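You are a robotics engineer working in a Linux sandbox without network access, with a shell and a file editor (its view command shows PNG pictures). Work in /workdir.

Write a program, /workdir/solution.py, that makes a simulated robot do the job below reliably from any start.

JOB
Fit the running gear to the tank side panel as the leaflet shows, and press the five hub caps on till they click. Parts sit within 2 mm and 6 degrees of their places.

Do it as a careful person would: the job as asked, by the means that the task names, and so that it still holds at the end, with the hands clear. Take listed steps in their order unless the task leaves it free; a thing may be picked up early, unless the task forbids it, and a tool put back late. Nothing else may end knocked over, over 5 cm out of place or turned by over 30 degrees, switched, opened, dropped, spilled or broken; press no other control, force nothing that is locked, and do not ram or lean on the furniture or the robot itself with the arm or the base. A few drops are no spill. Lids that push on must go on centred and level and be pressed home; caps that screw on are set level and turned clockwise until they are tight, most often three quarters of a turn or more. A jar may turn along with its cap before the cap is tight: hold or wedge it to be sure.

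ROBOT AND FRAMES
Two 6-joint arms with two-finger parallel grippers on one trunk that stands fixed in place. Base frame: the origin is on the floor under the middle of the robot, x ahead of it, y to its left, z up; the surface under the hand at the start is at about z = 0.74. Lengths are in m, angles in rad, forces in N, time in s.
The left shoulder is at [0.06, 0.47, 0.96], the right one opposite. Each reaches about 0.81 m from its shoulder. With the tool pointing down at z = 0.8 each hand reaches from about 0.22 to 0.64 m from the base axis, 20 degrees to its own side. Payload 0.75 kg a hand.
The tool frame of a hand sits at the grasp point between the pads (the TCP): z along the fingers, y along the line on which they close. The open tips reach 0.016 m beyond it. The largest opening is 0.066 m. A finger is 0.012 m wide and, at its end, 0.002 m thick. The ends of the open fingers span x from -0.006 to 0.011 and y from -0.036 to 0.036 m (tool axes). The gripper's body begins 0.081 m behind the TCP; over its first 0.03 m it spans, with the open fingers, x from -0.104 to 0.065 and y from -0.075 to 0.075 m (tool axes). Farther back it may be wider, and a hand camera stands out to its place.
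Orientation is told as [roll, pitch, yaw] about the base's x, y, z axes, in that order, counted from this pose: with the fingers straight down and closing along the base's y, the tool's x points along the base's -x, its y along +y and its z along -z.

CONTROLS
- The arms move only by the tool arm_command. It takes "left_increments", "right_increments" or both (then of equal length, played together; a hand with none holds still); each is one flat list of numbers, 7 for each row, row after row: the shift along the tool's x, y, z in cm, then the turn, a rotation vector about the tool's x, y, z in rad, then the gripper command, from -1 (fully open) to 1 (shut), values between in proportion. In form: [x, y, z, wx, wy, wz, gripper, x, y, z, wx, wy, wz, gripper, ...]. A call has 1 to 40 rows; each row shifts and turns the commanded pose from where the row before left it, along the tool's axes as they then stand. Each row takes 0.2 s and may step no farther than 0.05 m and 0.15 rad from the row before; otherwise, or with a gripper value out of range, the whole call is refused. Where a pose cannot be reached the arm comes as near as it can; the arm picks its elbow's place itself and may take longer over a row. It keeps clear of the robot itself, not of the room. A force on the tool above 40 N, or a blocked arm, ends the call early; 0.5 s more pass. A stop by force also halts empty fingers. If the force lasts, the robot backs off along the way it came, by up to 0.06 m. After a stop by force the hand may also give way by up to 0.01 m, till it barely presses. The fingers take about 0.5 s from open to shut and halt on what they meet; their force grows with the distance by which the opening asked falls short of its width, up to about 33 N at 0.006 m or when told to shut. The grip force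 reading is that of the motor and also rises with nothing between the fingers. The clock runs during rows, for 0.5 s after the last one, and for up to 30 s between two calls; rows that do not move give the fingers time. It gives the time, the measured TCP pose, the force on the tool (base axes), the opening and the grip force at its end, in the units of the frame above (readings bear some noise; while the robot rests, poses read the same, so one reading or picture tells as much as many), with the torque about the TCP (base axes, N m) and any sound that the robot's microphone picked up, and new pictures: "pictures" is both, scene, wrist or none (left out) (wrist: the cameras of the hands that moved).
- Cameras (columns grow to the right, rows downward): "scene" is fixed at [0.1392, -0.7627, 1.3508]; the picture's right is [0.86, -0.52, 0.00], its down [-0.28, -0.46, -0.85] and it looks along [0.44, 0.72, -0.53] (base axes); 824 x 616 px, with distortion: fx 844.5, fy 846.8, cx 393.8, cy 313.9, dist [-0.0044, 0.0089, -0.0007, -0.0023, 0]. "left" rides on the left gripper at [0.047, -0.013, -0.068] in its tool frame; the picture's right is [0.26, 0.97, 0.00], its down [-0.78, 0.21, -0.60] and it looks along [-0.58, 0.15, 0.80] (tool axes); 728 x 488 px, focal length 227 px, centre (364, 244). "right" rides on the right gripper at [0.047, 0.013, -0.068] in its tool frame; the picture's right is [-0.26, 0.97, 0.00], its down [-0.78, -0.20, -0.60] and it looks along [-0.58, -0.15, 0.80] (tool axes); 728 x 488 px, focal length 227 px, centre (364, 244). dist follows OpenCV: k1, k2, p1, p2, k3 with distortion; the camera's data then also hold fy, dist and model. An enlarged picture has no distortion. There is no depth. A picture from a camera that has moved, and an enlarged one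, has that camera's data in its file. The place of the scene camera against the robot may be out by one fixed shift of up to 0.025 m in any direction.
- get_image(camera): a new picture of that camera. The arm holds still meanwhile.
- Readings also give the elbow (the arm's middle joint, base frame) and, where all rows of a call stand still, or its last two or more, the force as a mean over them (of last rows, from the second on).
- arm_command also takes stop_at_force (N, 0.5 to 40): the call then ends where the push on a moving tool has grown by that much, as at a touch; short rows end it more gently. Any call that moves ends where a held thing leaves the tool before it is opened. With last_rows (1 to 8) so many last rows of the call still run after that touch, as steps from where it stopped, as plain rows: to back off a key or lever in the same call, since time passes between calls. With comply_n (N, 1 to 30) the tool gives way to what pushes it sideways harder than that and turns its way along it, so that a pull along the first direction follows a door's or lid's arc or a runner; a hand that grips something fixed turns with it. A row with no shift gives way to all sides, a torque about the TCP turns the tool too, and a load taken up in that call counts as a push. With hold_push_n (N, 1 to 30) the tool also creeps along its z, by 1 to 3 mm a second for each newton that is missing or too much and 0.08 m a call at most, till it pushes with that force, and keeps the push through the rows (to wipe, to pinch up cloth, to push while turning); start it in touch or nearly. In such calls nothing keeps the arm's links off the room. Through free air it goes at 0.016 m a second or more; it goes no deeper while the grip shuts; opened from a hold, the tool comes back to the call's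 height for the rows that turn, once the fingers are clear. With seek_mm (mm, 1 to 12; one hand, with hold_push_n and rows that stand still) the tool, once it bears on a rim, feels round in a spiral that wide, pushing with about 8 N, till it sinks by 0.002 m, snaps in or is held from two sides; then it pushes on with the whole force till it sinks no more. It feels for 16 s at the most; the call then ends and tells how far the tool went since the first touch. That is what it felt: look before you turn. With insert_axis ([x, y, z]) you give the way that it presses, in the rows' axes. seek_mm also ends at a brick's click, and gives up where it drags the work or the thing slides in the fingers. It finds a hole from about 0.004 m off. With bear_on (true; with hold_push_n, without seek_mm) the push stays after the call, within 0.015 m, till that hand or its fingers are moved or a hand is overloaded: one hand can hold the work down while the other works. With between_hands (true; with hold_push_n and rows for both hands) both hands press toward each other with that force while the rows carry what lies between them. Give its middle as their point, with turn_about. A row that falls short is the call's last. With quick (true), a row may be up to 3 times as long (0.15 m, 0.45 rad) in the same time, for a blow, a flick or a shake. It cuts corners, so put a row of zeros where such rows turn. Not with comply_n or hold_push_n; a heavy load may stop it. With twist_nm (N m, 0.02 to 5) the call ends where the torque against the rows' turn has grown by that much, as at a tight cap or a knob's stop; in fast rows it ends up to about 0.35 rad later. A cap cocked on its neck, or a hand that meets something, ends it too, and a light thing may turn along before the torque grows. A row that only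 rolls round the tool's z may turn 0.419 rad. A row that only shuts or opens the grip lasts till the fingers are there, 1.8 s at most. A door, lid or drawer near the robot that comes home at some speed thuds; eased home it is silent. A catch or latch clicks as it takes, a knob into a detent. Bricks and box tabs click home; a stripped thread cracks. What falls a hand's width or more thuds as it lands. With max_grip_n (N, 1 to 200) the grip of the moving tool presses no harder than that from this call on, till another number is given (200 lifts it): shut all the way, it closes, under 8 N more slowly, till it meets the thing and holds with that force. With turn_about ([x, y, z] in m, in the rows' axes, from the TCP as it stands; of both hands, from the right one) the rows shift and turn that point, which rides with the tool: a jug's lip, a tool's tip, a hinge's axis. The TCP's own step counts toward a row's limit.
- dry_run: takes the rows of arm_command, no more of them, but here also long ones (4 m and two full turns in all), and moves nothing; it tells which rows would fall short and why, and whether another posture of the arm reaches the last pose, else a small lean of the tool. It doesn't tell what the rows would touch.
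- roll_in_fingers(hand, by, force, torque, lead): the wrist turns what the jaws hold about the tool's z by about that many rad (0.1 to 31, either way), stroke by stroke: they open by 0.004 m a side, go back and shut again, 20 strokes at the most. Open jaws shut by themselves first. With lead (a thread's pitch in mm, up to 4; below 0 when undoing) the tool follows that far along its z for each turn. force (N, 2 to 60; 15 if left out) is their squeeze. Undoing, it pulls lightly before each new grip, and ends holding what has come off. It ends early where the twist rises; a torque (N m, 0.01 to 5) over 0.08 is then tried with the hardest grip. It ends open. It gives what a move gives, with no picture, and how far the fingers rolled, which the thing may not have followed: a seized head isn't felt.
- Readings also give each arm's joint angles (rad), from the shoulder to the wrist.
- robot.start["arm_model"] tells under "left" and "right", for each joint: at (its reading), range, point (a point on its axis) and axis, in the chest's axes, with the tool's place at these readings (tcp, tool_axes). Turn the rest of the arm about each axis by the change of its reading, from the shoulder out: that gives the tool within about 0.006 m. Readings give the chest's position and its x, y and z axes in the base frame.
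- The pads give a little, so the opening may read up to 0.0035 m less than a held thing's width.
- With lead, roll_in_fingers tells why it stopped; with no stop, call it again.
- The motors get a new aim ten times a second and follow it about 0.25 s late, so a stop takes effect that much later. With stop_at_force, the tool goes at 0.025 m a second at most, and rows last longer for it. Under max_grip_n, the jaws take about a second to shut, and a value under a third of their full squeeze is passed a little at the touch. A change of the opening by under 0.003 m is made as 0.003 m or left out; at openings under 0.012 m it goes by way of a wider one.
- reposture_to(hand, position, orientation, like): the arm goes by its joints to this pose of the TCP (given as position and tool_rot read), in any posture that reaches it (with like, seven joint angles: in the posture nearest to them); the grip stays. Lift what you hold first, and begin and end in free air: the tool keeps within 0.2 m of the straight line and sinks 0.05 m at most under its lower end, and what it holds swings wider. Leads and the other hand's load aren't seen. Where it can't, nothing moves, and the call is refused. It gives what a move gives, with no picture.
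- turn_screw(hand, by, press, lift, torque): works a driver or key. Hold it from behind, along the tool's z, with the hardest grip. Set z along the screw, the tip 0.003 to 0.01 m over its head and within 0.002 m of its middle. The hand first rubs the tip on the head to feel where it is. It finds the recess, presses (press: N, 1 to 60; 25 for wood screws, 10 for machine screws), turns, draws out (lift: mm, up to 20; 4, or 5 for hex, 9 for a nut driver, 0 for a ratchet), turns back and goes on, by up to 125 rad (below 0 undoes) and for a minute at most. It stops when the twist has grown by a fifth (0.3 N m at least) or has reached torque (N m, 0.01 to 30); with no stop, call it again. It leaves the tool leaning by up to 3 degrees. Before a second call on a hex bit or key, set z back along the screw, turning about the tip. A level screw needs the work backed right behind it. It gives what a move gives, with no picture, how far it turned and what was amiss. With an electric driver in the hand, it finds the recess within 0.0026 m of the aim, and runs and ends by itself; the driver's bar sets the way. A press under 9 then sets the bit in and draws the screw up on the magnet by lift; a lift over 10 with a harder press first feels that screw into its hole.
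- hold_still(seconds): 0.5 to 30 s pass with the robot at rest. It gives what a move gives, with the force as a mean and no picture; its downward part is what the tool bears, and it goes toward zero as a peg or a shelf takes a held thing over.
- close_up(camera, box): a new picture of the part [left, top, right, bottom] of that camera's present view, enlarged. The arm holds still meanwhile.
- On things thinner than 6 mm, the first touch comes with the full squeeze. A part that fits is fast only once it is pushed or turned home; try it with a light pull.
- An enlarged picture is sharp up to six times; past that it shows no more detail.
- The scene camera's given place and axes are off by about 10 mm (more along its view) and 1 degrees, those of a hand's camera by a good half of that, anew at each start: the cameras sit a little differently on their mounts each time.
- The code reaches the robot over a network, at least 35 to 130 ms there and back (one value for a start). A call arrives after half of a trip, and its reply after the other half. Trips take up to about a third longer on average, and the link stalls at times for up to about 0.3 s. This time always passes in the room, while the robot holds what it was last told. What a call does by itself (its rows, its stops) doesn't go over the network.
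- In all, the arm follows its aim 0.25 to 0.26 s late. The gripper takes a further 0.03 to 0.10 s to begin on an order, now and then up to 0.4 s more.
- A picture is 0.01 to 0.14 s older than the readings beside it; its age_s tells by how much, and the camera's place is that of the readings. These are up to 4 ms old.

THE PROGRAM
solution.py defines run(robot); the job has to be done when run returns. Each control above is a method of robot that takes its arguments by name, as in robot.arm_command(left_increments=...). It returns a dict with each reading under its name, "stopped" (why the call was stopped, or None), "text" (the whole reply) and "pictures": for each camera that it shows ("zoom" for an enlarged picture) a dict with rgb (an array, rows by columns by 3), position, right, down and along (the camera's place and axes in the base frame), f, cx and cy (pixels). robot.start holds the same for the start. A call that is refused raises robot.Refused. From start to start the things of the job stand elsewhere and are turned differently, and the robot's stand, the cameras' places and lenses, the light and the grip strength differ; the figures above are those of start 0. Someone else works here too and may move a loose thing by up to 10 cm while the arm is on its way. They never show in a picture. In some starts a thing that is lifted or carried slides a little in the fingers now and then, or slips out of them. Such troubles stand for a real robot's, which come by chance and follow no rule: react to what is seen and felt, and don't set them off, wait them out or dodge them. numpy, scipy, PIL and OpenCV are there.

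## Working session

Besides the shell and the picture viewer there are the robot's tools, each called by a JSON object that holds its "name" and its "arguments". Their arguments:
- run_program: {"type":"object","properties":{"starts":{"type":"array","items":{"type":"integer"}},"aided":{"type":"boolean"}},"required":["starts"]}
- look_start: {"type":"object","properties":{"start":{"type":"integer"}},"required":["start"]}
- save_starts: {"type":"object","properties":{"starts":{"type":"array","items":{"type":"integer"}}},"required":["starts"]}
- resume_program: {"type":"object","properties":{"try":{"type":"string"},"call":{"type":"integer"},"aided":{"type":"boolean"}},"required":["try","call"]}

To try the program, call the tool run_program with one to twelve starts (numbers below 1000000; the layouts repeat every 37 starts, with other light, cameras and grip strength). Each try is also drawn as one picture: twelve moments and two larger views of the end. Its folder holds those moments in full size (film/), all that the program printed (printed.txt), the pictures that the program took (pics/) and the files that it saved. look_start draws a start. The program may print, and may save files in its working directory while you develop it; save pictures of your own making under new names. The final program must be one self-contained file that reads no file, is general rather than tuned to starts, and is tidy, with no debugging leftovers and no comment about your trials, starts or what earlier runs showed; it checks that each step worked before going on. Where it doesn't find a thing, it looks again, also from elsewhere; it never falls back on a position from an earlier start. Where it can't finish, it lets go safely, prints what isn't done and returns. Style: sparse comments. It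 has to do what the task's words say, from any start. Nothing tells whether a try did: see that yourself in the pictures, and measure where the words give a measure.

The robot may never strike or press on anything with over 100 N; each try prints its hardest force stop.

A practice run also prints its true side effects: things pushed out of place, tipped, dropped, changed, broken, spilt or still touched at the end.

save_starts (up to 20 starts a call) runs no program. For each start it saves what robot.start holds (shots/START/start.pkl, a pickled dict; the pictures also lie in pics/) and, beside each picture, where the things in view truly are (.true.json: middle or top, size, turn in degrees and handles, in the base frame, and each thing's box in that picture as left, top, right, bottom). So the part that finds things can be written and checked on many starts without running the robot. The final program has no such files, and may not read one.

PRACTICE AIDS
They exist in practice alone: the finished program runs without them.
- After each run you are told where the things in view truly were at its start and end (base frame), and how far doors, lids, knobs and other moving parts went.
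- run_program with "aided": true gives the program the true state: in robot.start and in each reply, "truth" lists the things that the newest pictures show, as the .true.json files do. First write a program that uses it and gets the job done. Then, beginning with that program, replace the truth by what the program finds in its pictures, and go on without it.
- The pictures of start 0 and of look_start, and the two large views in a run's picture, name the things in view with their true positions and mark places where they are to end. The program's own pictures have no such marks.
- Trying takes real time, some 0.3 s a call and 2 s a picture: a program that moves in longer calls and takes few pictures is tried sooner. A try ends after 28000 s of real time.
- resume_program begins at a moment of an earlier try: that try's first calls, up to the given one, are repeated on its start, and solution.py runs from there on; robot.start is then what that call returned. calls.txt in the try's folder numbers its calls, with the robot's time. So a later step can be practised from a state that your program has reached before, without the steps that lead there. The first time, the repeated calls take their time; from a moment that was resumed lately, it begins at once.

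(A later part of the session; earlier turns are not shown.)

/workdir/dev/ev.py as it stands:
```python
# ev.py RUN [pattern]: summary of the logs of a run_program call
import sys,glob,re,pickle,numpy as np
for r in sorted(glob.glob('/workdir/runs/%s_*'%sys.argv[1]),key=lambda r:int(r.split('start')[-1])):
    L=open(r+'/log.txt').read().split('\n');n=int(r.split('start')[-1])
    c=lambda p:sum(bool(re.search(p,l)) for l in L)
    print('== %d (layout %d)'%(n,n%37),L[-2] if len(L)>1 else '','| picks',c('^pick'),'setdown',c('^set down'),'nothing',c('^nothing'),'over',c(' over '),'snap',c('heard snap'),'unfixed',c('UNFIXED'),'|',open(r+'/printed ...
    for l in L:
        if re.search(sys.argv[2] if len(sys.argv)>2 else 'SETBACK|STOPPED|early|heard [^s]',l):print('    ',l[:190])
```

{"name": "run_program", "arguments": {"starts": [75,76,77,78,79,80,81,82,83,84,85,86], "aided": true}}

```text
start 75: the program ran to its end; ended at 875 s after 765 calls; force stops 0; side effects: none; picture: runs/016_start75/film.png
truly, at the start (base frame, m): rubber-tyred road wheel middle [0.508, -0.349, 0.759], turned 111.0 degrees; steel-rimmed road wheel middle [0.407, 0.06, 0.759], turned 47.0 degrees; steel-rimmed road wheel middle [0.645, -0.284, 0.757], turned 42.0 degrees; steel-rimmed road wheel middle [0.51, 0.295, 0.759], turned 110.0 degrees; rubber-tyred road wheel middle [0.428, 0.149, 0.759], turned 127.0 degrees; final drive cover middle [0.437, 0.368, 0.753], turned 62.0 degrees; drive wheel middle [0.485, -0.04, 0.758], turned -80.0 degrees; small idler wheel middle [0.426, -0.365, 0.758], turned -61.0 degrees; hub cap middle [0.605, 0.312, 0.754], turned 177.0 degrees; hub cap middle [0.376, -0.246, 0.754], turned -47.0 degrees; hub cap middle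 [0.308, 0.094, 0.746], turned -98.0 degrees; hub cap middle [0.436, 0.226, 0.754], turned -175.0 degrees; hub cap middle [0.438, -0.063, 0.754], turned -56.0 degrees; wheels project board middle [0.485, 0.0, 0.746], turned -90.0 degrees; tank side panel middle [0.557, 0.0, 0.766], turned -90.0 degrees
truly, at the end (base frame, m): rubber-tyred road wheel middle [0.541, -0.113, 0.768], turned 166.0 degrees; steel-rimmed road wheel middle [0.541, 0.008, 0.768], turned 61.0 degrees; steel-rimmed road wheel middle [0.541, -0.056, 0.768], turned 117.0 degrees; steel-rimmed road wheel middle [0.541, 0.062, 0.768], turned 114.0 degrees; rubber-tyred road wheel middle [0.541, 0.116, 0.768], turned 97.0 degrees; final drive cover middle [0.565, 0.168, 0.757], turned 49.0 degrees; drive wheel middle [0.565, 0.167, 0.772], turned -52.0 degrees; small idler wheel middle [0.566, -0.169, 0.769], turned -40.0 degrees; hub cap middle [0.541, 0.116, 0.786], turned 157.0 degrees; hub cap middle [0.541, -0.112, 0.786], turned -43.0 degrees; hub cap middle [0.541, 0.008, 0.787], turned -149.0 degrees; hub cap middle [0.541, 0.062, 0.786], turned 41.0 degrees; hub cap middle [0.541, -0.056, 0.786], turned -67.0 degrees
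All parts are fitted and the caps have clicked.

start 76: the program ran to its end; ended at 1937 s after 1506 calls; force stops 0; side effects: none; picture: runs/016_start76/film.png
truly, at the start (base frame, m): rubber-tyred road wheel middle [0.428, -0.243, 0.759], turned 28.0 degrees; steel-rimmed road wheel middle [0.613, 0.296, 0.759], turned 65.0 degrees; steel-rimmed road wheel middle [0.465, -0.33, 0.759], turned -168.0 degrees; steel-rimmed road wheel middle [0.368, 0.022, 0.759], turned 168.0 degrees; rubber-tyred road wheel middle [0.323, 0.112, 0.756], turned 83.0 degrees; final drive cover middle [0.519, 0.38, 0.753], turned -170.0 degrees; drive wheel middle [0.326, -0.14, 0.756], turned 166.0 degrees; small idler wheel middle [0.548, -0.344, 0.758], turned -105.0 degrees; hub cap middle [0.484, 0.209, 0.754], turned -85.0 degrees; hub cap middle [0.496, 0.011, 0.754], turned -88.0 degrees; hub cap middle [0.488, -0.032, 0.754], turned 61.0 degrees; hub cap middle [0.388, 0.222, 0.754], turned 117.0 degrees; hub cap middle [0.464, 0.164, 0.754], turned -162.0 degrees; wheels project board middle [0.485, 0.0, 0.746], turned -90.0 degrees; tank side panel middle [0.557, 0.0, 0.766], turned -90.0 degrees
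truly, at the end (base frame, m): rubber-tyred road wheel middle [0.541, -0.113, 0.768], turned 65.0 degrees; steel-rimmed road wheel middle [0.541, 0.061, 0.768], turned 16.0 degrees; steel-rimmed road wheel middle [0.541, -0.056, 0.768], turned 75.0 degrees; steel-rimmed road wheel middle [0.541, 0.008, 0.768], turned -161.0 degrees; rubber-tyred road wheel middle [0.541, 0.115, 0.768], turned -173.0 degrees; drive wheel middle [0.565, 0.167, 0.772], turned -137.0 degrees; small idler wheel middle [0.566, -0.169, 0.769], turned -92.0 degrees; hub cap middle [0.541, 0.061, 0.786], turned -98.0 degrees; hub cap middle [0.541, -0.057, 0.786], turned -87.0 degrees; hub cap middle [0.541, -0.113, 0.786], turned 51.0 degrees; hub cap middle [0.541, 0.115, 0.786], turned 125.0 degrees; hub cap middle [0.541, 0.007, 0.786], turned -38.0 degrees
All parts are fitted and the caps have clicked.

start 77: the program ran to its end; ended at 889 s after 744 calls; force stops 0; side effects: none; picture: runs/016_start77/film.png
truly, at the start (base frame, m): rubber-tyred road wheel middle [0.466, -0.382, 0.759], turned -159.0 degrees; steel-rimmed road wheel middle [0.578, 0.042, 0.759], turned 94.0 degrees; steel-rimmed road wheel middle [0.42, -0.31, 0.759], turned -90.0 degrees; steel-rimmed road wheel middle [0.541, 0.313, 0.759], turned -116.0 degrees; rubber-tyred road wheel middle [0.556, 0.195, 0.759], turned 114.0 degrees; final drive cover middle [0.396, 0.097, 0.753], turned -65.0 degrees; drive wheel middle [0.333, -0.284, 0.758], turned 90.0 degrees; small idler wheel middle [0.386, -0.5, 0.75], turned -102.0 degrees; hub cap middle [0.41, -0.19, 0.754], turned -175.0 degrees; hub cap middle [0.435, -0.154, 0.754], turned -144.0 degrees; hub cap middle [0.273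, -0.148, 0.746], turned -153.0 degrees; hub cap middle [0.451, -0.255, 0.754], turned -170.0 degrees; hub cap middle [0.566, -0.027, 0.754], turned 41.0 degrees; tank side panel middle [0.507, -0.05, 0.766], turned -90.0 degrees; wheels project board middle [0.435, -0.05, 0.746], turned -90.0 degrees; wheels leaflet middle [0.759, -0.025, 0.873], turned -88.0 degrees
truly, at the end (base frame, m): rubber-tyred road wheel middle [0.491, -0.162, 0.768], turned -94.0 degrees; steel-rimmed road wheel middle [0.491, -0.042, 0.768], turned 31.0 degrees; steel-rimmed road wheel middle [0.491, -0.106, 0.768], turned -46.0 degrees; steel-rimmed road wheel middle [0.491, 0.012, 0.768], turned -126.0 degrees; rubber-tyred road wheel middle [0.492, 0.066, 0.768], turned 75.0 degrees; drive wheel middle [0.516, 0.118, 0.772], turned 129.0 degrees; small idler wheel middle [0.516, -0.218, 0.769], turned -71.0 degrees; hub cap middle [0.491, -0.106, 0.786], turned -174.0 degrees; hub cap middle [0.491, -0.042, 0.786], turned -138.0 degrees; hub cap middle [0.491, 0.012, 0.786], turned 38.0 degrees; hub cap middle [0.491, -0.162, 0.786], turned -161.0 degrees; hub cap middle [0.491, 0.066, 0.786], turned 51.0 degrees
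All parts are fitted and the caps have clicked.

start 78: the program ran to its end; ended at 992 s after 747 calls; force stops 0; side effects: none; picture: runs/016_start78/film.png
truly, at the start (base frame, m): rubber-tyred road wheel middle [0.396, -0.4, 0.759], turned 167.0 degrees; steel-rimmed road wheel middle [0.408, -0.064, 0.759], turned 135.0 degrees; steel-rimmed road wheel middle [0.401, -0.495, 0.751], turned -88.0 degrees; steel-rimmed road wheel middle [0.476, 0.357, 0.757], turned -134.0 degrees; rubber-tyred road wheel middle [0.441, 0.23, 0.759], turned -178.0 degrees; final drive cover middle [0.345, 0.228, 0.753], turned 162.0 degrees; drive wheel middle [0.31, -0.163, 0.758], turned 68.0 degrees; small idler wheel middle [0.537, -0.458, 0.755], turned 114.0 degrees; hub cap middle [0.288, 0.102, 0.754], turned 21.0 degrees; hub cap middle [0.577, -0.014, 0.754], turned -4.0 degrees; hub cap middle [0.327, 0.095, 0.754], turned -21.0 degrees; hub cap middle [0.275, -0.08, 0.746], turned -122.0 degrees; hub cap middle [0.573, 0.026, 0.754], turned -35.0 degrees; wheels project board middle [0.435, -0.05, 0.746], turned -90.0 degrees; tank side panel middle [0.507, -0.05, 0.766], turned -90.0 degrees; wheels leaflet middle [0.741, -0.128, 0.873], turned -101.0 degrees
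truly, at the end (base frame, m): rubber-tyred road wheel middle [0.49, -0.162, 0.768], turned -131.0 degrees; steel-rimmed road wheel middle [0.491, -0.042, 0.768], turned 154.0 degrees; steel-rimmed road wheel middle [0.491, -0.106, 0.768], turned -15.0 degrees; steel-rimmed road wheel middle [0.491, 0.012, 0.768], turned 92.0 degrees; rubber-tyred road wheel middle [0.491, 0.066, 0.768], turned 140.0 degrees; drive wheel middle [0.515, 0.118, 0.772], turned 63.0 degrees; small idler wheel middle [0.515, -0.218, 0.769], turned -146.0 degrees; hub cap middle [0.491, 0.066, 0.786], turned -25.0 degrees; hub cap middle [0.491, -0.106, 0.786], turned -69.0 degrees; hub cap middle [0.491, 0.012, 0.786], turned -43.0 degrees; hub cap middle [0.49, -0.162, 0.786], turned -74.0 degrees; hub cap middle [0.491, -0.042, 0.786], turned -39.0 degrees
All parts are fitted and the caps have clicked.

start 79: the program ran to its end; ended at 890 s after 654 calls; force stops 0; side effects: none; picture: runs/016_start79/film.png
truly, at the start (base frame, m): rubber-tyred road wheel middle [0.43, -0.504, 0.751], turned 161.0 degrees; steel-rimmed road wheel middle [0.378, -0.002, 0.759], turned 123.0 degrees; steel-rimmed road wheel middle [0.551, -0.403, 0.759], turned 144.0 degrees; steel-rimmed road wheel middle [0.316, 0.117, 0.759], turned 54.0 degrees; rubber-tyred road wheel middle [0.506, 0.328, 0.759], turned 43.0 degrees; final drive cover middle [0.574, 0.209, 0.753], turned -3.0 degrees; drive wheel middle [0.446, -0.133, 0.758], turned -80.0 degrees; small idler wheel middle [0.464, -0.296, 0.758], turned -38.0 degrees; hub cap middle [0.593, -0.1, 0.749], turned 122.0 degrees; hub cap middle [0.463, 0.174, 0.754], turned 84.0 degrees; hub cap middle [0.347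, 0.246, 0.754], turned -32.0 degrees; hub cap middle [0.429, -0.077, 0.754], turned -171.0 degrees; hub cap middle [0.609, -0.162, 0.746], turned -171.0 degrees; tank side panel middle [0.507, -0.05, 0.766], turned -90.0 degrees; wheels project board middle [0.435, -0.05, 0.746], turned -90.0 degrees; wheels leaflet middle [0.752, -0.046, 0.873], turned -89.0 degrees
truly, at the end (base frame, m): rubber-tyred road wheel middle [0.491, -0.161, 0.768], turned -117.0 degrees; steel-rimmed road wheel middle [0.491, -0.041, 0.768], turned 133.0 degrees; steel-rimmed road wheel middle [0.492, -0.105, 0.768], turned -151.0 degrees; steel-rimmed road wheel middle [0.492, 0.013, 0.768], turned 56.0 degrees; rubber-tyred road wheel middle [0.491, 0.066, 0.768], turned -20.0 degrees; final drive cover middle [0.515, 0.118, 0.757], turned -12.0 degrees; drive wheel middle [0.515, 0.118, 0.772], turned -129.0 degrees; small idler wheel middle [0.516, -0.218, 0.769], turned -37.0 degrees; hub cap middle [0.491, -0.106, 0.786], turned -133.0 degrees; hub cap middle [0.491, 0.012, 0.786], turned 80.0 degrees; hub cap middle [0.491, 0.066, 0.786], turned -34.0 degrees; hub cap middle [0.491, -0.042, 0.786], turned -173.0 degrees; hub cap middle [0.491, -0.162, 0.786], turned 23.0 degrees
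All parts are fitted and the caps have clicked.

start 80: the program ran to its end; ended at 868 s after 740 calls; force stops 0; side effects: none; picture: runs/016_start80/film.png
truly, at the start (base frame, m): rubber-tyred road wheel middle [0.656, -0.205, 0.759], turned -13.0 degrees; steel-rimmed road wheel middle [0.49, 0.127, 0.759], turned -108.0 degrees; steel-rimmed road wheel middle [0.476, -0.265, 0.759], turned -115.0 degrees; steel-rimmed road wheel middle [0.393, 0.342, 0.759], turned -99.0 degrees; rubber-tyred road wheel middle [0.651, 0.432, 0.759], turned 175.0 degrees; final drive cover middle [0.501, 0.437, 0.753], turned -19.0 degrees; drive wheel middle [0.387, -0.051, 0.758], turned -160.0 degrees; small idler wheel middle [0.605, -0.12, 0.758], turned -83.0 degrees; hub cap middle [0.676, 0.369, 0.754], turned 33.0 degrees; hub cap middle [0.557, 0.376, 0.754], turned 110.0 degrees; hub cap middle [0.464, 0.053, 0.754], turned 139.0 degrees; hub cap middle [0.546, 0.011, 0.754], turned 52.0 degrees; hub cap middle [0.427, 0.078, 0.754], turned 164.0 degrees; wheels project board middle [0.535, 0.1, 0.746], turned -90.0 degrees; tank side panel middle [0.607, 0.1, 0.766], turned -90.0 degrees
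truly, at the end (base frame, m): rubber-tyred road wheel middle [0.591, -0.012, 0.768], turned 17.0 degrees; steel-rimmed road wheel middle [0.591, 0.107, 0.768], turned -138.0 degrees; steel-rimmed road wheel middle [0.591, 0.044, 0.768], turned -108.0 degrees; steel-rimmed road wheel middle [0.591, 0.161, 0.768], turned 21.0 degrees; rubber-tyred road wheel middle [0.591, 0.216, 0.768], turned 110.0 degrees; final drive cover middle [0.615, 0.267, 0.757], turned -34.0 degrees; drive wheel middle [0.615, 0.267, 0.772], turned -124.0 degrees; small idler wheel middle [0.615, -0.068, 0.769], turned -108.0 degrees; hub cap middle [0.591, 0.162, 0.786], turned 9.0 degrees; hub cap middle [0.591, 0.216, 0.786], turned 62.0 degrees; hub cap middle [0.591, 0.044, 0.786], turned 180.0 degrees; hub cap middle [0.591, -0.012, 0.786], turned 60.0 degrees; hub cap middle [0.591, 0.108, 0.786], turned -140.0 degrees
All parts are fitted and the caps have clicked.

start 81: the program ran to its end; ended at 11290 s after 11162 calls; force stops 1, the hardest at 43 N; side effects: none; picture: runs/016_start81/film.png
truly, at the start (base frame, m): rubber-tyred road wheel middle [0.413, -0.284, 0.759], turned -7.0 degrees; steel-rimmed road wheel middle [0.436, 0.155, 0.759], turned 12.0 degrees; steel-rimmed road wheel middle [0.405, -0.368, 0.759], turned -66.0 degrees; steel-rimmed road wheel middle [0.598, 0.268, 0.756], turned -3.0 degrees; rubber-tyred road wheel middle [0.331, 0.01, 0.759], turned -136.0 degrees; final drive cover middle [0.513, 0.405, 0.751], turned 33.0 degrees; drive wheel middle [0.573, -0.17, 0.758], turned -30.0 degrees; small idler wheel middle [0.518, -0.251, 0.758], turned 62.0 degrees; hub cap middle [0.346, -0.083, 0.754], turned -146.0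 degrees; hub cap middle [0.39, 0.317, 0.754], turned 156.0 degrees; hub cap middle [0.457, -0.002, 0.754], turned 116.0 degrees; hub cap middle [0.38, -0.145, 0.754], turned -96.0 degrees; hub cap middle [0.418, 0.094, 0.754], turned 1.0 degrees; wheels project board middle [0.435, 0.0, 0.746], turned -90.0 degrees; tank side panel middle [0.507, 0.0, 0.766], turned -90.0 degrees; wheels leaflet middle [0.728, -0.096, 0.873], turned -93.0 degrees
truly, at the end (base frame, m): rubber-tyred road wheel middle [0.727, 0.373, 0.76], turned 70.0 degrees; steel-rimmed road wheel middle [0.609, 0.4, 0.76], turned 115.0 degrees; steel-rimmed road wheel middle [0.672, 0.385, 0.76], turned 65.0 degrees; steel-rimmed road wheel middle [0.557, 0.412, 0.76], turned 4.0 degrees; rubber-tyred road wheel middle [0.504, 0.424, 0.76], turned -65.0 degrees; final drive cover middle [0.458, 0.459, 0.749], turned -15.0 degrees; drive wheel middle [0.458, 0.459, 0.764], turned 80.0 degrees; small idler wheel middle [0.787, 0.385, 0.761], turned 154.0 degrees; hub cap middle [0.327, -0.037, 0.754], turned -139.0 degrees; hub cap middle [0.327, 0.143, 0.754], turned 179.0 degrees; hub cap middle [0.433, -0.33, 0.754], turned -119.0 degrees; hub cap middle [0.373, 0.099, 0.754], turned 69.0 degrees
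Not fitted: hub cap, hub cap, hub cap, hub cap

start 82: the program ran to its end; ended at 11758 s after 11181 calls; force stops 2, the hardest at 40 N; side effects: none; picture: runs/016_start82/film.png
truly, at the start (base frame, m): rubber-tyred road wheel middle [0.491, -0.4, 0.751], turned -19.0 degrees; steel-rimmed road wheel middle [0.489, 0.167, 0.759], turned -81.0 degrees; steel-rimmed road wheel middle [0.54, -0.2, 0.759], turned -133.0 degrees; steel-rimmed road wheel middle [0.426, 0.34, 0.759], turned -109.0 degrees; rubber-tyred road wheel middle [0.318, 0.232, 0.756], turned -154.0 degrees; final drive cover middle [0.618, 0.219, 0.753], turned -80.0 degrees; drive wheel middle [0.459, -0.031, 0.758], turned 49.0 degrees; small idler wheel middle [0.489, -0.281, 0.758], turned -35.0 degrees; hub cap middle [0.306, -0.158, 0.746], turned 26.0 degrees; hub cap middle [0.535, 0.311, 0.754], turned -89.0 degrees; hub cap middle [0.401, 0.139, 0.754], turned -100.0 degrees; hub cap middle [0.611, 0.027, 0.754], turned 122.0 degrees; hub cap middle [0.612, 0.071, 0.754], turned -19.0 degrees; wheels project board middle [0.485, 0.05, 0.746], turned -90.0 degrees; tank side panel middle [0.557, 0.05, 0.766], turned -90.0 degrees; wheels leaflet middle [0.776, 0.176, 0.873], turned -93.0 degrees
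truly, at the end (base frame, m): rubber-tyred road wheel middle [0.411, -0.078, 0.768], turned -127.0 degrees; steel-rimmed road wheel middle [0.407, 0.042, 0.768], turned -141.0 degrees; steel-rimmed road wheel middle [0.409, -0.021, 0.768], turned -38.0 degrees; steel-rimmed road wheel middle [0.404, 0.096, 0.768], turned 132.0 degrees; rubber-tyred road wheel middle [0.402, 0.15, 0.768], turned -5.0 degrees; final drive cover middle [0.424, 0.203, 0.757], turned -80.0 degrees; drive wheel middle [0.564, 0.22, 0.758], turned -171.0 degrees; small idler wheel middle [0.438, -0.132, 0.769], turned -19.0 degrees; hub cap middle [0.542, -0.2, 0.754], turned 113.0 degrees; hub cap middle [0.402, 0.15, 0.786], turned -97.0 degrees; hub cap middle [0.373, 0.266, 0.754], turned -150.0 degrees; hub cap middle [0.519, -0.284, 0.754], turned -92.0 degrees; hub cap middle [0.43, 0.32, 0.754], turned 34.0 degrees
Not fitted: drive wheel, hub cap, hub cap, hub cap, hub cap

start 83: the program ran to its end; ended at 22214 s after 6771 calls; force stops 0; side effects: gear wheel broken; picture: runs/016_start83/film.png
truly, at the start (base frame, m): rubber-tyred road wheel middle [0.497, -0.456, 0.758], turned -97.0 degrees; steel-rimmed road wheel middle [0.431, 0.159, 0.759], turned -51.0 degrees; steel-rimmed road wheel middle [0.5, -0.288, 0.759], turned 10.0 degrees; steel-rimmed road wheel middle [0.495, 0.252, 0.759], turned -47.0 degrees; rubber-tyred road wheel middle [0.681, 0.252, 0.759], turned 88.0 degrees; final drive cover middle [0.546, 0.334, 0.753], turned 167.0 degrees; drive wheel middle [0.418, -0.229, 0.758], turned 144.0 degrees; small idler wheel middle [0.663, -0.283, 0.758], turned 42.0 degrees; hub cap middle [0.522, -0.114, 0.754], turned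 135.0 degrees; hub cap middle [0.407, -0.034, 0.754], turned -22.0 degrees; hub cap middle [0.546, 0.04, 0.754], turned -59.0 degrees; hub cap middle [0.674, -0.121, 0.754], turned -159.0 degrees; hub cap middle [0.522, -0.015, 0.754], turned -60.0 degrees; wheels project board middle [0.535, -0.05, 0.746], turned -90.0 degrees; tank side panel middle [0.607, -0.05, 0.766], turned -90.0 degrees
truly, at the end (base frame, m): rubber-tyred road wheel middle [0.623, 0.283, 0.759], turned -14.0 degrees; steel-rimmed road wheel middle [0.584, -0.103, 0.785], turned 10.0 degrees; steel-rimmed road wheel middle [0.591, -0.109, 0.762], turned -48.0 degrees; steel-rimmed road wheel middle [0.603, 0.002, 0.763], turned -135.0 degrees; rubber-tyred road wheel middle [-8.55, 7.95, -59.989], turned 108.0 degrees; final drive cover middle [0.617, 0.08, 0.76], turned 130.0 degrees; drive wheel middle [0.617, 0.08, 0.775], turned -160.0 degrees; small idler wheel middle [0.425, -0.195, 0.769], turned 7.0 degrees; hub cap middle [0.466, -0.072, 0.754], turned 122.0 degrees; hub cap middle [0.409, -0.034, 0.754], turned -22.0 degrees; hub cap middle [0.547, 0.04, 0.754], turned -59.0 degrees; hub cap middle [0.676, -0.122, 0.754], turned -159.0 degrees; hub cap middle [0.513, -0.007, 0.754], turned -57.0 degrees
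Not fitted: rubber-tyred wheel, rubber-tyred wheel, steel-rimmed wheel, steel-rimmed wheel, steel-rimmed wheel, hub cap, hub cap, hub cap, hub cap, hub cap

start 84: the program ran to its end; ended at 847 s after 758 calls; force stops 0; side effects: none; picture: runs/016_start84/film.png
truly, at the start (base frame, m): rubber-tyred road wheel middle [0.561, -0.349, 0.759], turned 165.0 degrees; steel-rimmed road wheel middle [0.492, 0.338, 0.759], turned 160.0 degrees; steel-rimmed road wheel middle [0.648, -0.348, 0.756], turned -113.0 degrees; steel-rimmed road wheel middle [0.423, 0.195, 0.759], turned 25.0 degrees; rubber-tyred road wheel middle [0.629, 0.023, 0.759], turned 86.0 degrees; final drive cover middle [0.326, 0.051, 0.75], turned -31.0 degrees; drive wheel middle [0.462, -0.158, 0.758], turned 4.0 degrees; small idler wheel middle [0.462, -0.405, 0.758], turned -146.0 degrees; hub cap middle [0.426, 0.135, 0.754], turned 48.0 degrees; hub cap middle [0.417, 0.041, 0.754], turned 94.0 degrees; hub cap middle [0.35, -0.051, 0.754], turned -144.0 degrees; hub cap middle [0.323, -0.188, 0.746], turned -6.0 degrees; hub cap middle [0.468, -0.234, 0.754], turned -151.0 degrees; wheels project board middle [0.485, -0.05, 0.746], turned -90.0 degrees; tank side panel middle [0.557, -0.05, 0.766], turned -90.0 degrees
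truly, at the end (base frame, m): rubber-tyred road wheel middle [0.541, -0.163, 0.768], turned -144.0 degrees; steel-rimmed road wheel middle [0.541, 0.012, 0.768], turned -61.0 degrees; steel-rimmed road wheel middle [0.541, -0.106, 0.768], turned -42.0 degrees; steel-rimmed road wheel middle [0.541, -0.042, 0.768], turned -95.0 degrees; rubber-tyred road wheel middle [0.541, 0.066, 0.768], turned 125.0 degrees; final drive cover middle [0.565, 0.118, 0.757], turned 114.0 degrees; drive wheel middle [0.565, 0.118, 0.772], turned 30.0 degrees; small idler wheel middle [0.566, -0.218, 0.769], turned -127.0 degrees; hub cap middle [0.541, 0.066, 0.786], turned 51.0 degrees; hub cap middle [0.541, 0.012, 0.786], turned 65.0 degrees; hub cap middle [0.541, -0.042, 0.786], turned -66.0 degrees; hub cap middle [0.541, -0.106, 0.786], turned 22.0 degrees; hub cap middle [0.541, -0.162, 0.786], turned -145.0 degrees
All parts are fitted and the caps have clicked.

start 85: the program ran to its end; ended at 824 s after 679 calls; force stops 0; side effects: none; picture: runs/016_start85/film.png
truly, at the start (base frame, m): rubber-tyred road wheel middle [0.492, -0.336, 0.759], turned -15.0 degrees; steel-rimmed road wheel middle [0.668, 0.33, 0.759], turned -38.0 degrees; steel-rimmed road wheel middle [0.494, -0.252, 0.759], turned -164.0 degrees; steel-rimmed road wheel middle [0.381, 0.173, 0.758], turned -115.0 degrees; rubber-tyred road wheel middle [0.408, 0.264, 0.759], turned 112.0 degrees; final drive cover middle [0.553, 0.287, 0.753], turned 76.0 degrees; drive wheel middle [0.482, 0.118, 0.758], turned 25.0 degrees; small idler wheel middle [0.627, -0.222, 0.758], turned -13.0 degrees; hub cap middle [0.534, 0.11, 0.754], turned -104.0 degrees; hub cap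 middle [0.513, 0.01, 0.754], turned 155.0 degrees; hub cap middle [0.584, 0.343, 0.754], turned 117.0 degrees; hub cap middle [0.664, -0.14, 0.754], turned -42.0 degrees; hub cap middle [0.52, 0.18, 0.754], turned -89.0 degrees; wheels project board middle [0.535, 0.05, 0.746], turned -90.0 degrees; tank side panel middle [0.607, 0.05, 0.766], turned -90.0 degrees
truly, at the end (base frame, m): rubber-tyred road wheel middle [0.591, -0.063, 0.768], turned 166.0 degrees; steel-rimmed road wheel middle [0.59, 0.111, 0.768], turned -94.0 degrees; steel-rimmed road wheel middle [0.591, -0.007, 0.768], turned 137.0 degrees; steel-rimmed road wheel middle [0.591, 0.057, 0.768], turned -27.0 degrees; rubber-tyred road wheel middle [0.591, 0.165, 0.768], turned -123.0 degrees; final drive cover middle [0.615, 0.217, 0.757], turned 73.0 degrees; drive wheel middle [0.614, 0.217, 0.772], turned 40.0 degrees; small idler wheel middle [0.615, -0.119, 0.769], turned -9.0 degrees; hub cap middle [0.591, 0.111, 0.786], turned -78.0 degrees; hub cap middle [0.591, -0.007, 0.786], turned 180.0 degrees; hub cap middle [0.591, 0.165, 0.786], turned 98.0 degrees; hub cap middle [0.591, -0.063, 0.786], turned -52.0 degrees; hub cap middle [0.591, 0.057, 0.786], turned -173.0 degrees
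All parts are fitted and the caps have clicked.

start 86: the program ran to its end; ended at 1002 s after 921 calls; force stops 0; side effects: none; picture: runs/016_start86/film.png
truly, at the start (base frame, m): rubber-tyred road wheel middle [0.562, -0.365, 0.759], turned -171.0 degrees; steel-rimmed road wheel middle [0.433, 0.364, 0.756], turned 116.0 degrees; steel-rimmed road wheel middle [0.403, -0.416, 0.759], turned -1.0 degrees; steel-rimmed road wheel middle [0.358, 0.271, 0.759], turned -40.0 degrees; rubber-tyred road wheel middle [0.552, 0.235, 0.759], turned 164.0 degrees; final drive cover middle [0.601, 0.352, 0.749], turned -91.0 degrees; drive wheel middle [0.438, 0.049, 0.758], turned 12.0 degrees; small idler wheel middle [0.492, -0.433, 0.758], turned -147.0 degrees; hub cap middle [0.453, -0.124, 0.754], turned -51.0 degrees; hub cap middle [0.357, 0.205, 0.754], turned 20.0 degrees; hub cap middle [0.501, -0.27, 0.754], turned -35.0 degrees; hub cap middle [0.286, -0.276, 0.754], turned 90.0 degrees; hub cap middle [0.601, 0.087, 0.748], turned -76.0 degrees; wheels project board middle [0.435, -0.05, 0.746], turned -90.0 degrees; tank side panel middle [0.507, -0.05, 0.766], turned -90.0 degrees
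truly, at the end (base frame, m): rubber-tyred road wheel middle [0.491, -0.162, 0.768], turned -111.0 degrees; steel-rimmed road wheel middle [0.49, 0.012, 0.768], turned -40.0 degrees; steel-rimmed road wheel middle [0.491, -0.106, 0.768], turned 63.0 degrees; steel-rimmed road wheel middle [0.491, -0.042, 0.768], turned 91.0 degrees; rubber-tyred road wheel middle [0.49, 0.066, 0.768], turned 120.0 degrees; final drive cover middle [0.515, 0.118, 0.757], turned -134.0 degrees; drive wheel middle [0.514, 0.118, 0.772], turned 29.0 degrees; small idler wheel middle [0.516, -0.218, 0.769], turned -130.0 degrees; hub cap middle [0.491, -0.042, 0.786], turned -6.0 degrees; hub cap middle [0.491, 0.066, 0.786], turned 15.0 degrees; hub cap middle [0.491, -0.106, 0.786], turned -43.0 degrees; hub cap middle [0.491, -0.162, 0.786], turned 85.0 degrees; hub cap middle [0.491, 0.012, 0.786], turned -148.0 degrees
All parts are fitted and the caps have clicked.
```

```bash
cd /workdir/dev; python3 ev.py 016 'SETBACK|STOPPED|heard [^s]|CRASH' | awk '/^==/{n=0} {if(n++<14)print}' | cut -c1-200
```

```text
== 75 (layout 1) calls 765 time 874.7 cpu 167 | picks 15 setdown 1 nothing 0 over 86 snap 5 unfixed 1 | All parts are fitted and the caps have clicked.
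     SETBACK the part is no longer there [ 0.   -0.04  0.01]
     SETBACK the part does not go on its pin None
     SETBACK the part does not go on its pin None
       heard pop # 646
== 76 (layout 2) calls 1506 time 1936.5 cpu 489 | picks 21 setdown 6 nothing 0 over 197 snap 5 unfixed 0 | All parts are fitted and the caps have clicked.
     SETBACK the part does not go on its pin None
     SETBACK the part does not go on its pin None
     SETBACK the part does not go on its pin None
     SETBACK the part does not go on its pin None
     SETBACK the part does not go on its pin None
     SETBACK the part does not go on its pin None
     SETBACK the part does not go on its pin None
     SETBACK the part does not go on its pin None
     SETBACK the part does not go on its pin None
     SETBACK the part does not go on its pin None
     SETBACK the part does not go on its pin None
     SETBACK the part does not go on its pin None
     SETBACK the part does not go on its pin None
== 77 (layout 3) calls 744 time 888.9 cpu 145 | picks 17 setdown 1 nothing 0 over 64 snap 5 unfixed 1 | All parts are fitted and the caps have clicked.
     SETBACK the part does not go on its pin None
     SETBACK the part does not go on its pin None
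     SETBACK something is in the way of the fingers [0.14 0.09 0.01]
     SETBACK something is in the way of the fingers [0.14 0.09 0.01]
     SETBACK something is in the way of the fingers [0.12 0.02 0.01]
     SETBACK the part has slid in the fingers None
== 78 (layout 4) calls 747 time 992.4 cpu 231 | picks 16 setdown 2 nothing 2 over 53 snap 5 unfixed 0 | All parts are fitted and the caps have clicked.
     SETBACK the part is no longer there [-0.18 -0.51  0.02]
     SETBACK the cap does not click None
     SETBACK the cap does not click None
== 79 (layout 5) calls 654 time 890.1 cpu 204 | picks 14 setdown 1 nothing 0 over 54 snap 5 unfixed 1 | All parts are fitted and the caps have clicked.
     SETBACK the cap does not click None
== 80 (layout 6) calls 740 time 868.3 cpu 154 | picks 14 setdown 1 nothing 0 over 81 snap 5 unfixed 0 | All parts are fitted and the caps have clicked.
     SETBACK the part does not go on its pin None
     SETBACK the part does not go on its pin None
== 81 (layout 7) calls 11162 time 11290.4 cpu 2734 | picks 90 setdown 61 nothing 89 over 2217 snap 1 unfixed 0 | Not fitted: hub cap, hub cap, hub cap, hub cap
     SETBACK the cap does not click None
     SETBACK the cap does not click None
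     SETBACK the part has slid in the fingers None
     SETBACK the cap does not click None
     STOPPED left stopped in row 3 (left hand): the force on the tool passed its limit at 43 N (the readings are from after the stop); the commanded pose is now the measured one [] # 613
     SETBACK the hand was stopped None
       heard pop # 614
     SETBACK the cap does not click None
     SETBACK the cap does not click None
     SETBACK the cap does not click None
     SETBACK the cap does not click None
     SETBACK the cap does not click None
     SETBACK the cap does not click None
== 82 (layout 8) calls 11181 time 11757.7 cpu 2589 | picks 91 setdown 55 nothing 72 over 2406 snap 1 unfixed 0 | Not fitted: drive wheel, hub cap, hub cap, hub cap, hub cap
     SETBACK the part does not go on its pin None
     SETBACK the part does not sit right [0.08 0.17 0.02]
     SETBACK the part does not go on its pin None
     SETBACK the cap does not click None
     STOPPED left stopped in row 3 (left hand): the force on the tool passed its limit at 40 N (the readings are from after the stop); the commanded pose is now the measured one [] # 794
     SETBACK the hand was stopped None
       heard pop # 795
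     SETBACK the cap does not click None
     SETBACK the cap does not click None
     SETBACK the cap does not click None
     SETBACK the cap does not click None
     STOPPED left stopped in row 2 (left hand): the force on the tool passed its limit at 40 N (the readings are from after the stop); the commanded pose is now the measured one [] # 913
     SETBACK the hand was stopped None
== 83 (layout 9) calls 6771 time 22213.9 cpu 8231 | picks 50 setdown 18 nothing 160 over 327 snap 0 unfixed 3 | Not fitted: rubber-tyred wheel, rubber-tyred wheel, steel-rimmed wheel, steel-rimmed whe
     SETBACK the part is no longer there [0.15 0.3  0.01]
       heard crash # 286
     STOPPED left stopped in row 2 (left hand): the held thing left the tool; the commanded pose is now the measured one [] # 286
     SETBACK the part has left the fingers [0.05 0.12 0.05]
     SETBACK the part is no longer there [0.07 0.14 0.02]
     SETBACK the part has slid in the fingers None
     SETBACK the part has slid in the fingers None
     SETBACK the part does not sit right [0.06 0.12 0.02]
     SETBACK the part is no longer there [ 0.08 -0.14  0.03]
     SETBACK the part is no longer there [ 0.05 -0.09  0.03]
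     SETBACK the part does not go on its pin None
     SETBACK the part does not go on its pin None
     SETBACK the part does not go on its pin None
== 84 (layout 10) calls 758 time 847.4 cpu 148 | picks 15 setdown 1 nothing 0 over 89 snap 5 unfixed 0 | All parts are fitted and the caps have clicked.
     SETBACK the part is no longer there [-0.16  0.1   0.  ]
     SETBACK the part does not go on its pin None
     SETBACK the part does not go on its pin None
     SETBACK the part does not go on its pin None
== 85 (layout 11) calls 679 time 823.5 cpu 150 | picks 13 setdown 0 nothing 1 over 72 snap 5 unfixed 0 | All parts are fitted and the caps have clicked.
== 86 (layout 12) calls 921 time 1002.0 cpu 197 | picks 15 setdown 2 nothing 1 over 100 snap 5 unfixed 2 | All parts are fitted and the caps have clicked.
     SETBACK the part has slid in the fingers None
     SETBACK the part does not go on its pin None
     SETBACK the part does not go on its pin None
     SETBACK the cap does not click None
     SETBACK the cap does not click None
     SETBACK the cap does not click None
     SETBACK the cap does not click None
     SETBACK the cap does not click None
```

View /workdir/runs/016_start83/film.png

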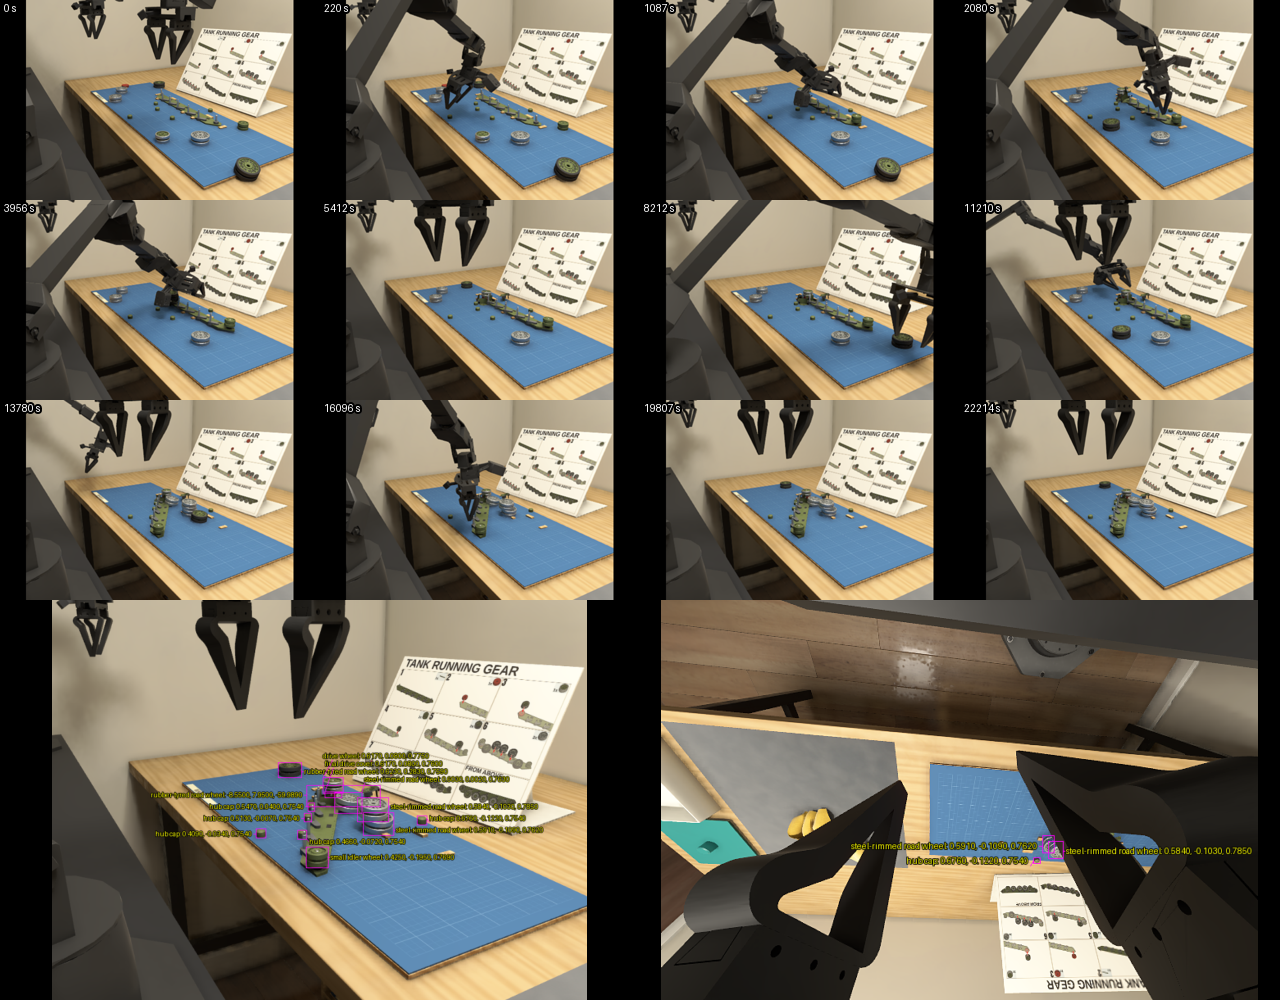

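```bash
cd /workdir; L=runs/016_start83/log.txt; n=$(grep -n 'heard crash' $L | head -1 | cut -d: -f1); sed -n "$((n-32)),$((n+45))p" $L | cut -c1-190
```

```text
  over [ 1.06 -1.08 23.42]
  load [2.59 0.12 9.12] [22.43  0.3 ] share 0.77  w 29.5 at [  81.02 -169.79   41.86] tilt 0.1 # 235
  over [ 0.42 -1.49  9.86]
  load [2.59 0.12 9.12] [22.43  0.3 ] share 0.78  w 29.5 at [  80.82 -168.9    37.68] tilt 0.1 # 238
  over [ 0.23 -0.6   5.68]
  load [2.6  0.12 9.12] [22.44  0.29] share 0.76  w 29.5 at [  80.81 -168.32   20.95] tilt 0.1 # 241
  in [  0.22  -0.02 -11.05]
  SEATED idler wheel [-0.24 -0.29  0.29] tilt 0.1 0.82 # 246
pick rubber-tyred wheel [146.77 303.2   11.  ] [0. 0. 1.] left cost 5.0 pitch 32 skew 0.00 [-0.33  1.2   0.83 -0.02  0.58  0.04] # 246
  seen [-3.09  1.55 -2.23] share 0.24 tool off [-11.84   0.55  51.61] # 250
SETBACK the part is no longer there [0.15 0.3  0.01]
    rubber (0,) 0.214 0.89 tilt 0
    drive  (0,) 0.105 0.54 tilt 3
    idler  (0,) 0.019 0.33 tilt 6
examined rubber-tyred wheel [146.76 303.24  11.14] [ 0. -0.  1.] 0.89 # 255
pick rubber-tyred wheel [146.76 303.24  11.  ] [0. 0. 1.] left cost 5.0 pitch 32 skew 0.00 [-0.33  1.2   0.83 -0.02  0.58  0.04] # 255
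  seen [-0.56 -0.68 -1.04] share 0.85 tool off [ 0.47  0.81 54.77] # 258
  seen [0.67 0.65 0.15] share 0.85 tool off [ 1.83  2.18 19.38] # 261
  seen [ 0.07 -0.01  0.24] share 0.84 tool off [0.45 0.3  6.52] # 264
  grip [-0.4   0.38 -0.5 ]
  load [1.24 0.   9.21] [31.48 -0.04] share 0.85 UNFIXED w 50.6 at [148.82 302.49  57.35] tilt 0.1 # 270
mount rubber-tyred wheel [ 56.25 116.77   9.  ] cost 4.2 0.005 [-0.76  1.35  0.49  0.46  0.95 -0.96]
  load [ 1.22 -0.01  9.22] [31.42 -0.05] share 0.84  w 50.6 at [ 51.35 113.4   56.81] tilt 0.4 # 273
  over [-4.9  -3.37 19.81]
  load [ 1.23 -0.01  9.21] [31.43 -0.04] share 0.84  w 50.6 at [ 53.36 116.05  46.09] tilt 0.4 # 276
  over [-2.89 -0.72  9.09]
  load [ 1.24 -0.01  9.2 ] [31.42 -0.03] share 0.84  w 50.6 at [ 55.09 116.46  40.84] tilt 0.1 # 279
  over [-1.16 -0.31  3.84]
  load [ 1.24 -0.01  9.19] [31.42 -0.04] share 0.86  w 50.6 at [ 55.29 116.31  38.97] tilt 0.1 # 282
  over [-0.96 -0.46  1.97]
  load [ 1.24 -0.01  9.2 ] [31.41 -0.04] share 0.83  w 50.6 at [ 56.06 116.44  38.62] tilt 0.1 # 285
  over [-0.19 -0.33  1.62]
  heard crash # 286
STOPPED left stopped in row 2 (left hand): the held thing left the tool; the commanded pose is now the measured one [] # 286
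SETBACK the part has left the fingers [0.05 0.12 0.05]
  SEATED rubber-tyred wheel [-0.96  1.68 -0.28] tilt 1.3 0.31 # 292
  SEATED rubber-tyred wheel [-0.37  0.7  -0.71] tilt 0.3 0.21 # 295
  SEATED rubber-tyred wheel [ 1.11  0.49 -0.12] tilt 2.6 0.23 # 298
    rubber (0,) -0.015 0.16 tilt 8
    drive  (0,) -0.017 0.16 tilt 7
    idler  (0,) -0.003 0.16 tilt 10
    rubber (18,) 0.008 0.17 tilt 31
    drive  (18,) -0.003 0.16 tilt 32
    idler  (18,) 0.000 0.17 tilt 10
    rubber (45, 90) 0.147 0.63 tilt 82
    drive  (45, 90) 0.106 0.35 tilt 98
    idler  (45, 90) 0.118 0.30 tilt 98
examined rubber-tyred wheel [ 70.51 135.24  22.98] [ 0.96 -0.23  0.14] 0.63 # 380
pick rubber-tyred wheel [ 70.51 135.24  22.98] [ 0.96 -0.23  0.14] left cost 15.1 pitch 117 skew 0.94 [-0.51  1.33  0.5  -0.43  0.94  1.18] # 380
  seen [-0.01 -0.02  0.16] share 0.14 tool off [-1.85  1.31 55.82] # 383
SETBACK the part is no longer there [0.07 0.14 0.02]
  SEATED rubber-tyred wheel [-0.97  1.81 -0.23] tilt 0.9 0.30 # 386
  SEATED rubber-tyred wheel [0.99 1.   0.48] tilt 1.1 0.20 # 389
  SEATED rubber-tyred wheel [ 0.3   0.65 -0.26] tilt 1.5 0.21 # 392
    rubber (0,) 0.014 0.20 tilt 4
    drive  (0,) 0.011 0.22 tilt 8
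    idler  (0,) -0.020 0.16 tilt 5
    rubber (18,) 0.020 0.23 tilt 7
    drive  (18,) 0.003 0.19 tilt 5
    idler  (18,) -0.004 0.20 tilt 15
    rubber (45, 90) 0.036 0.23 tilt 83
    drive  (45, 90) 0.109 0.31 tilt 92
    idler  (45, 90) 0.107 0.38 tilt 92
examined drive wheel [ 88.99 133.1   21.71] [-0.98  0.2  -0.03] 0.31 # 412
    hub ca (0, 180, 40, 90) 0.148 0.38 tilt 32
    hub ca (20, 65, 135) 0.140 0.34 tilt 32
examined hub cap [ 61.95 121.79  16.02] [ 0.06 -0.53  0.85] 0.38 # 415
    rubber (0,) -0.031 0.15 tilt 12
    drive  (0,) -0.021 0.16 tilt 17
    idler  (0,) -0.003 0.20 tilt 25
    rubber (18,) 0.008 0.17 tilt 24
    drive  (18,) 0.003 0.18 tilt 12
    idler  (18,) 0.016 0.19 tilt 24
    rubber (45, 90) 0.079 0.33 tilt 96
    drive  (45, 90) 0.118 0.35 tilt 94
    idler  (45, 90) 0.070 0.36 tilt 95
examined drive wheel [ 89.32 131.56  20.59] [-0.98  0.2  -0.06] 0.35 # 439
nothing at idler wheel [104.98 118.69   0.  ]
```

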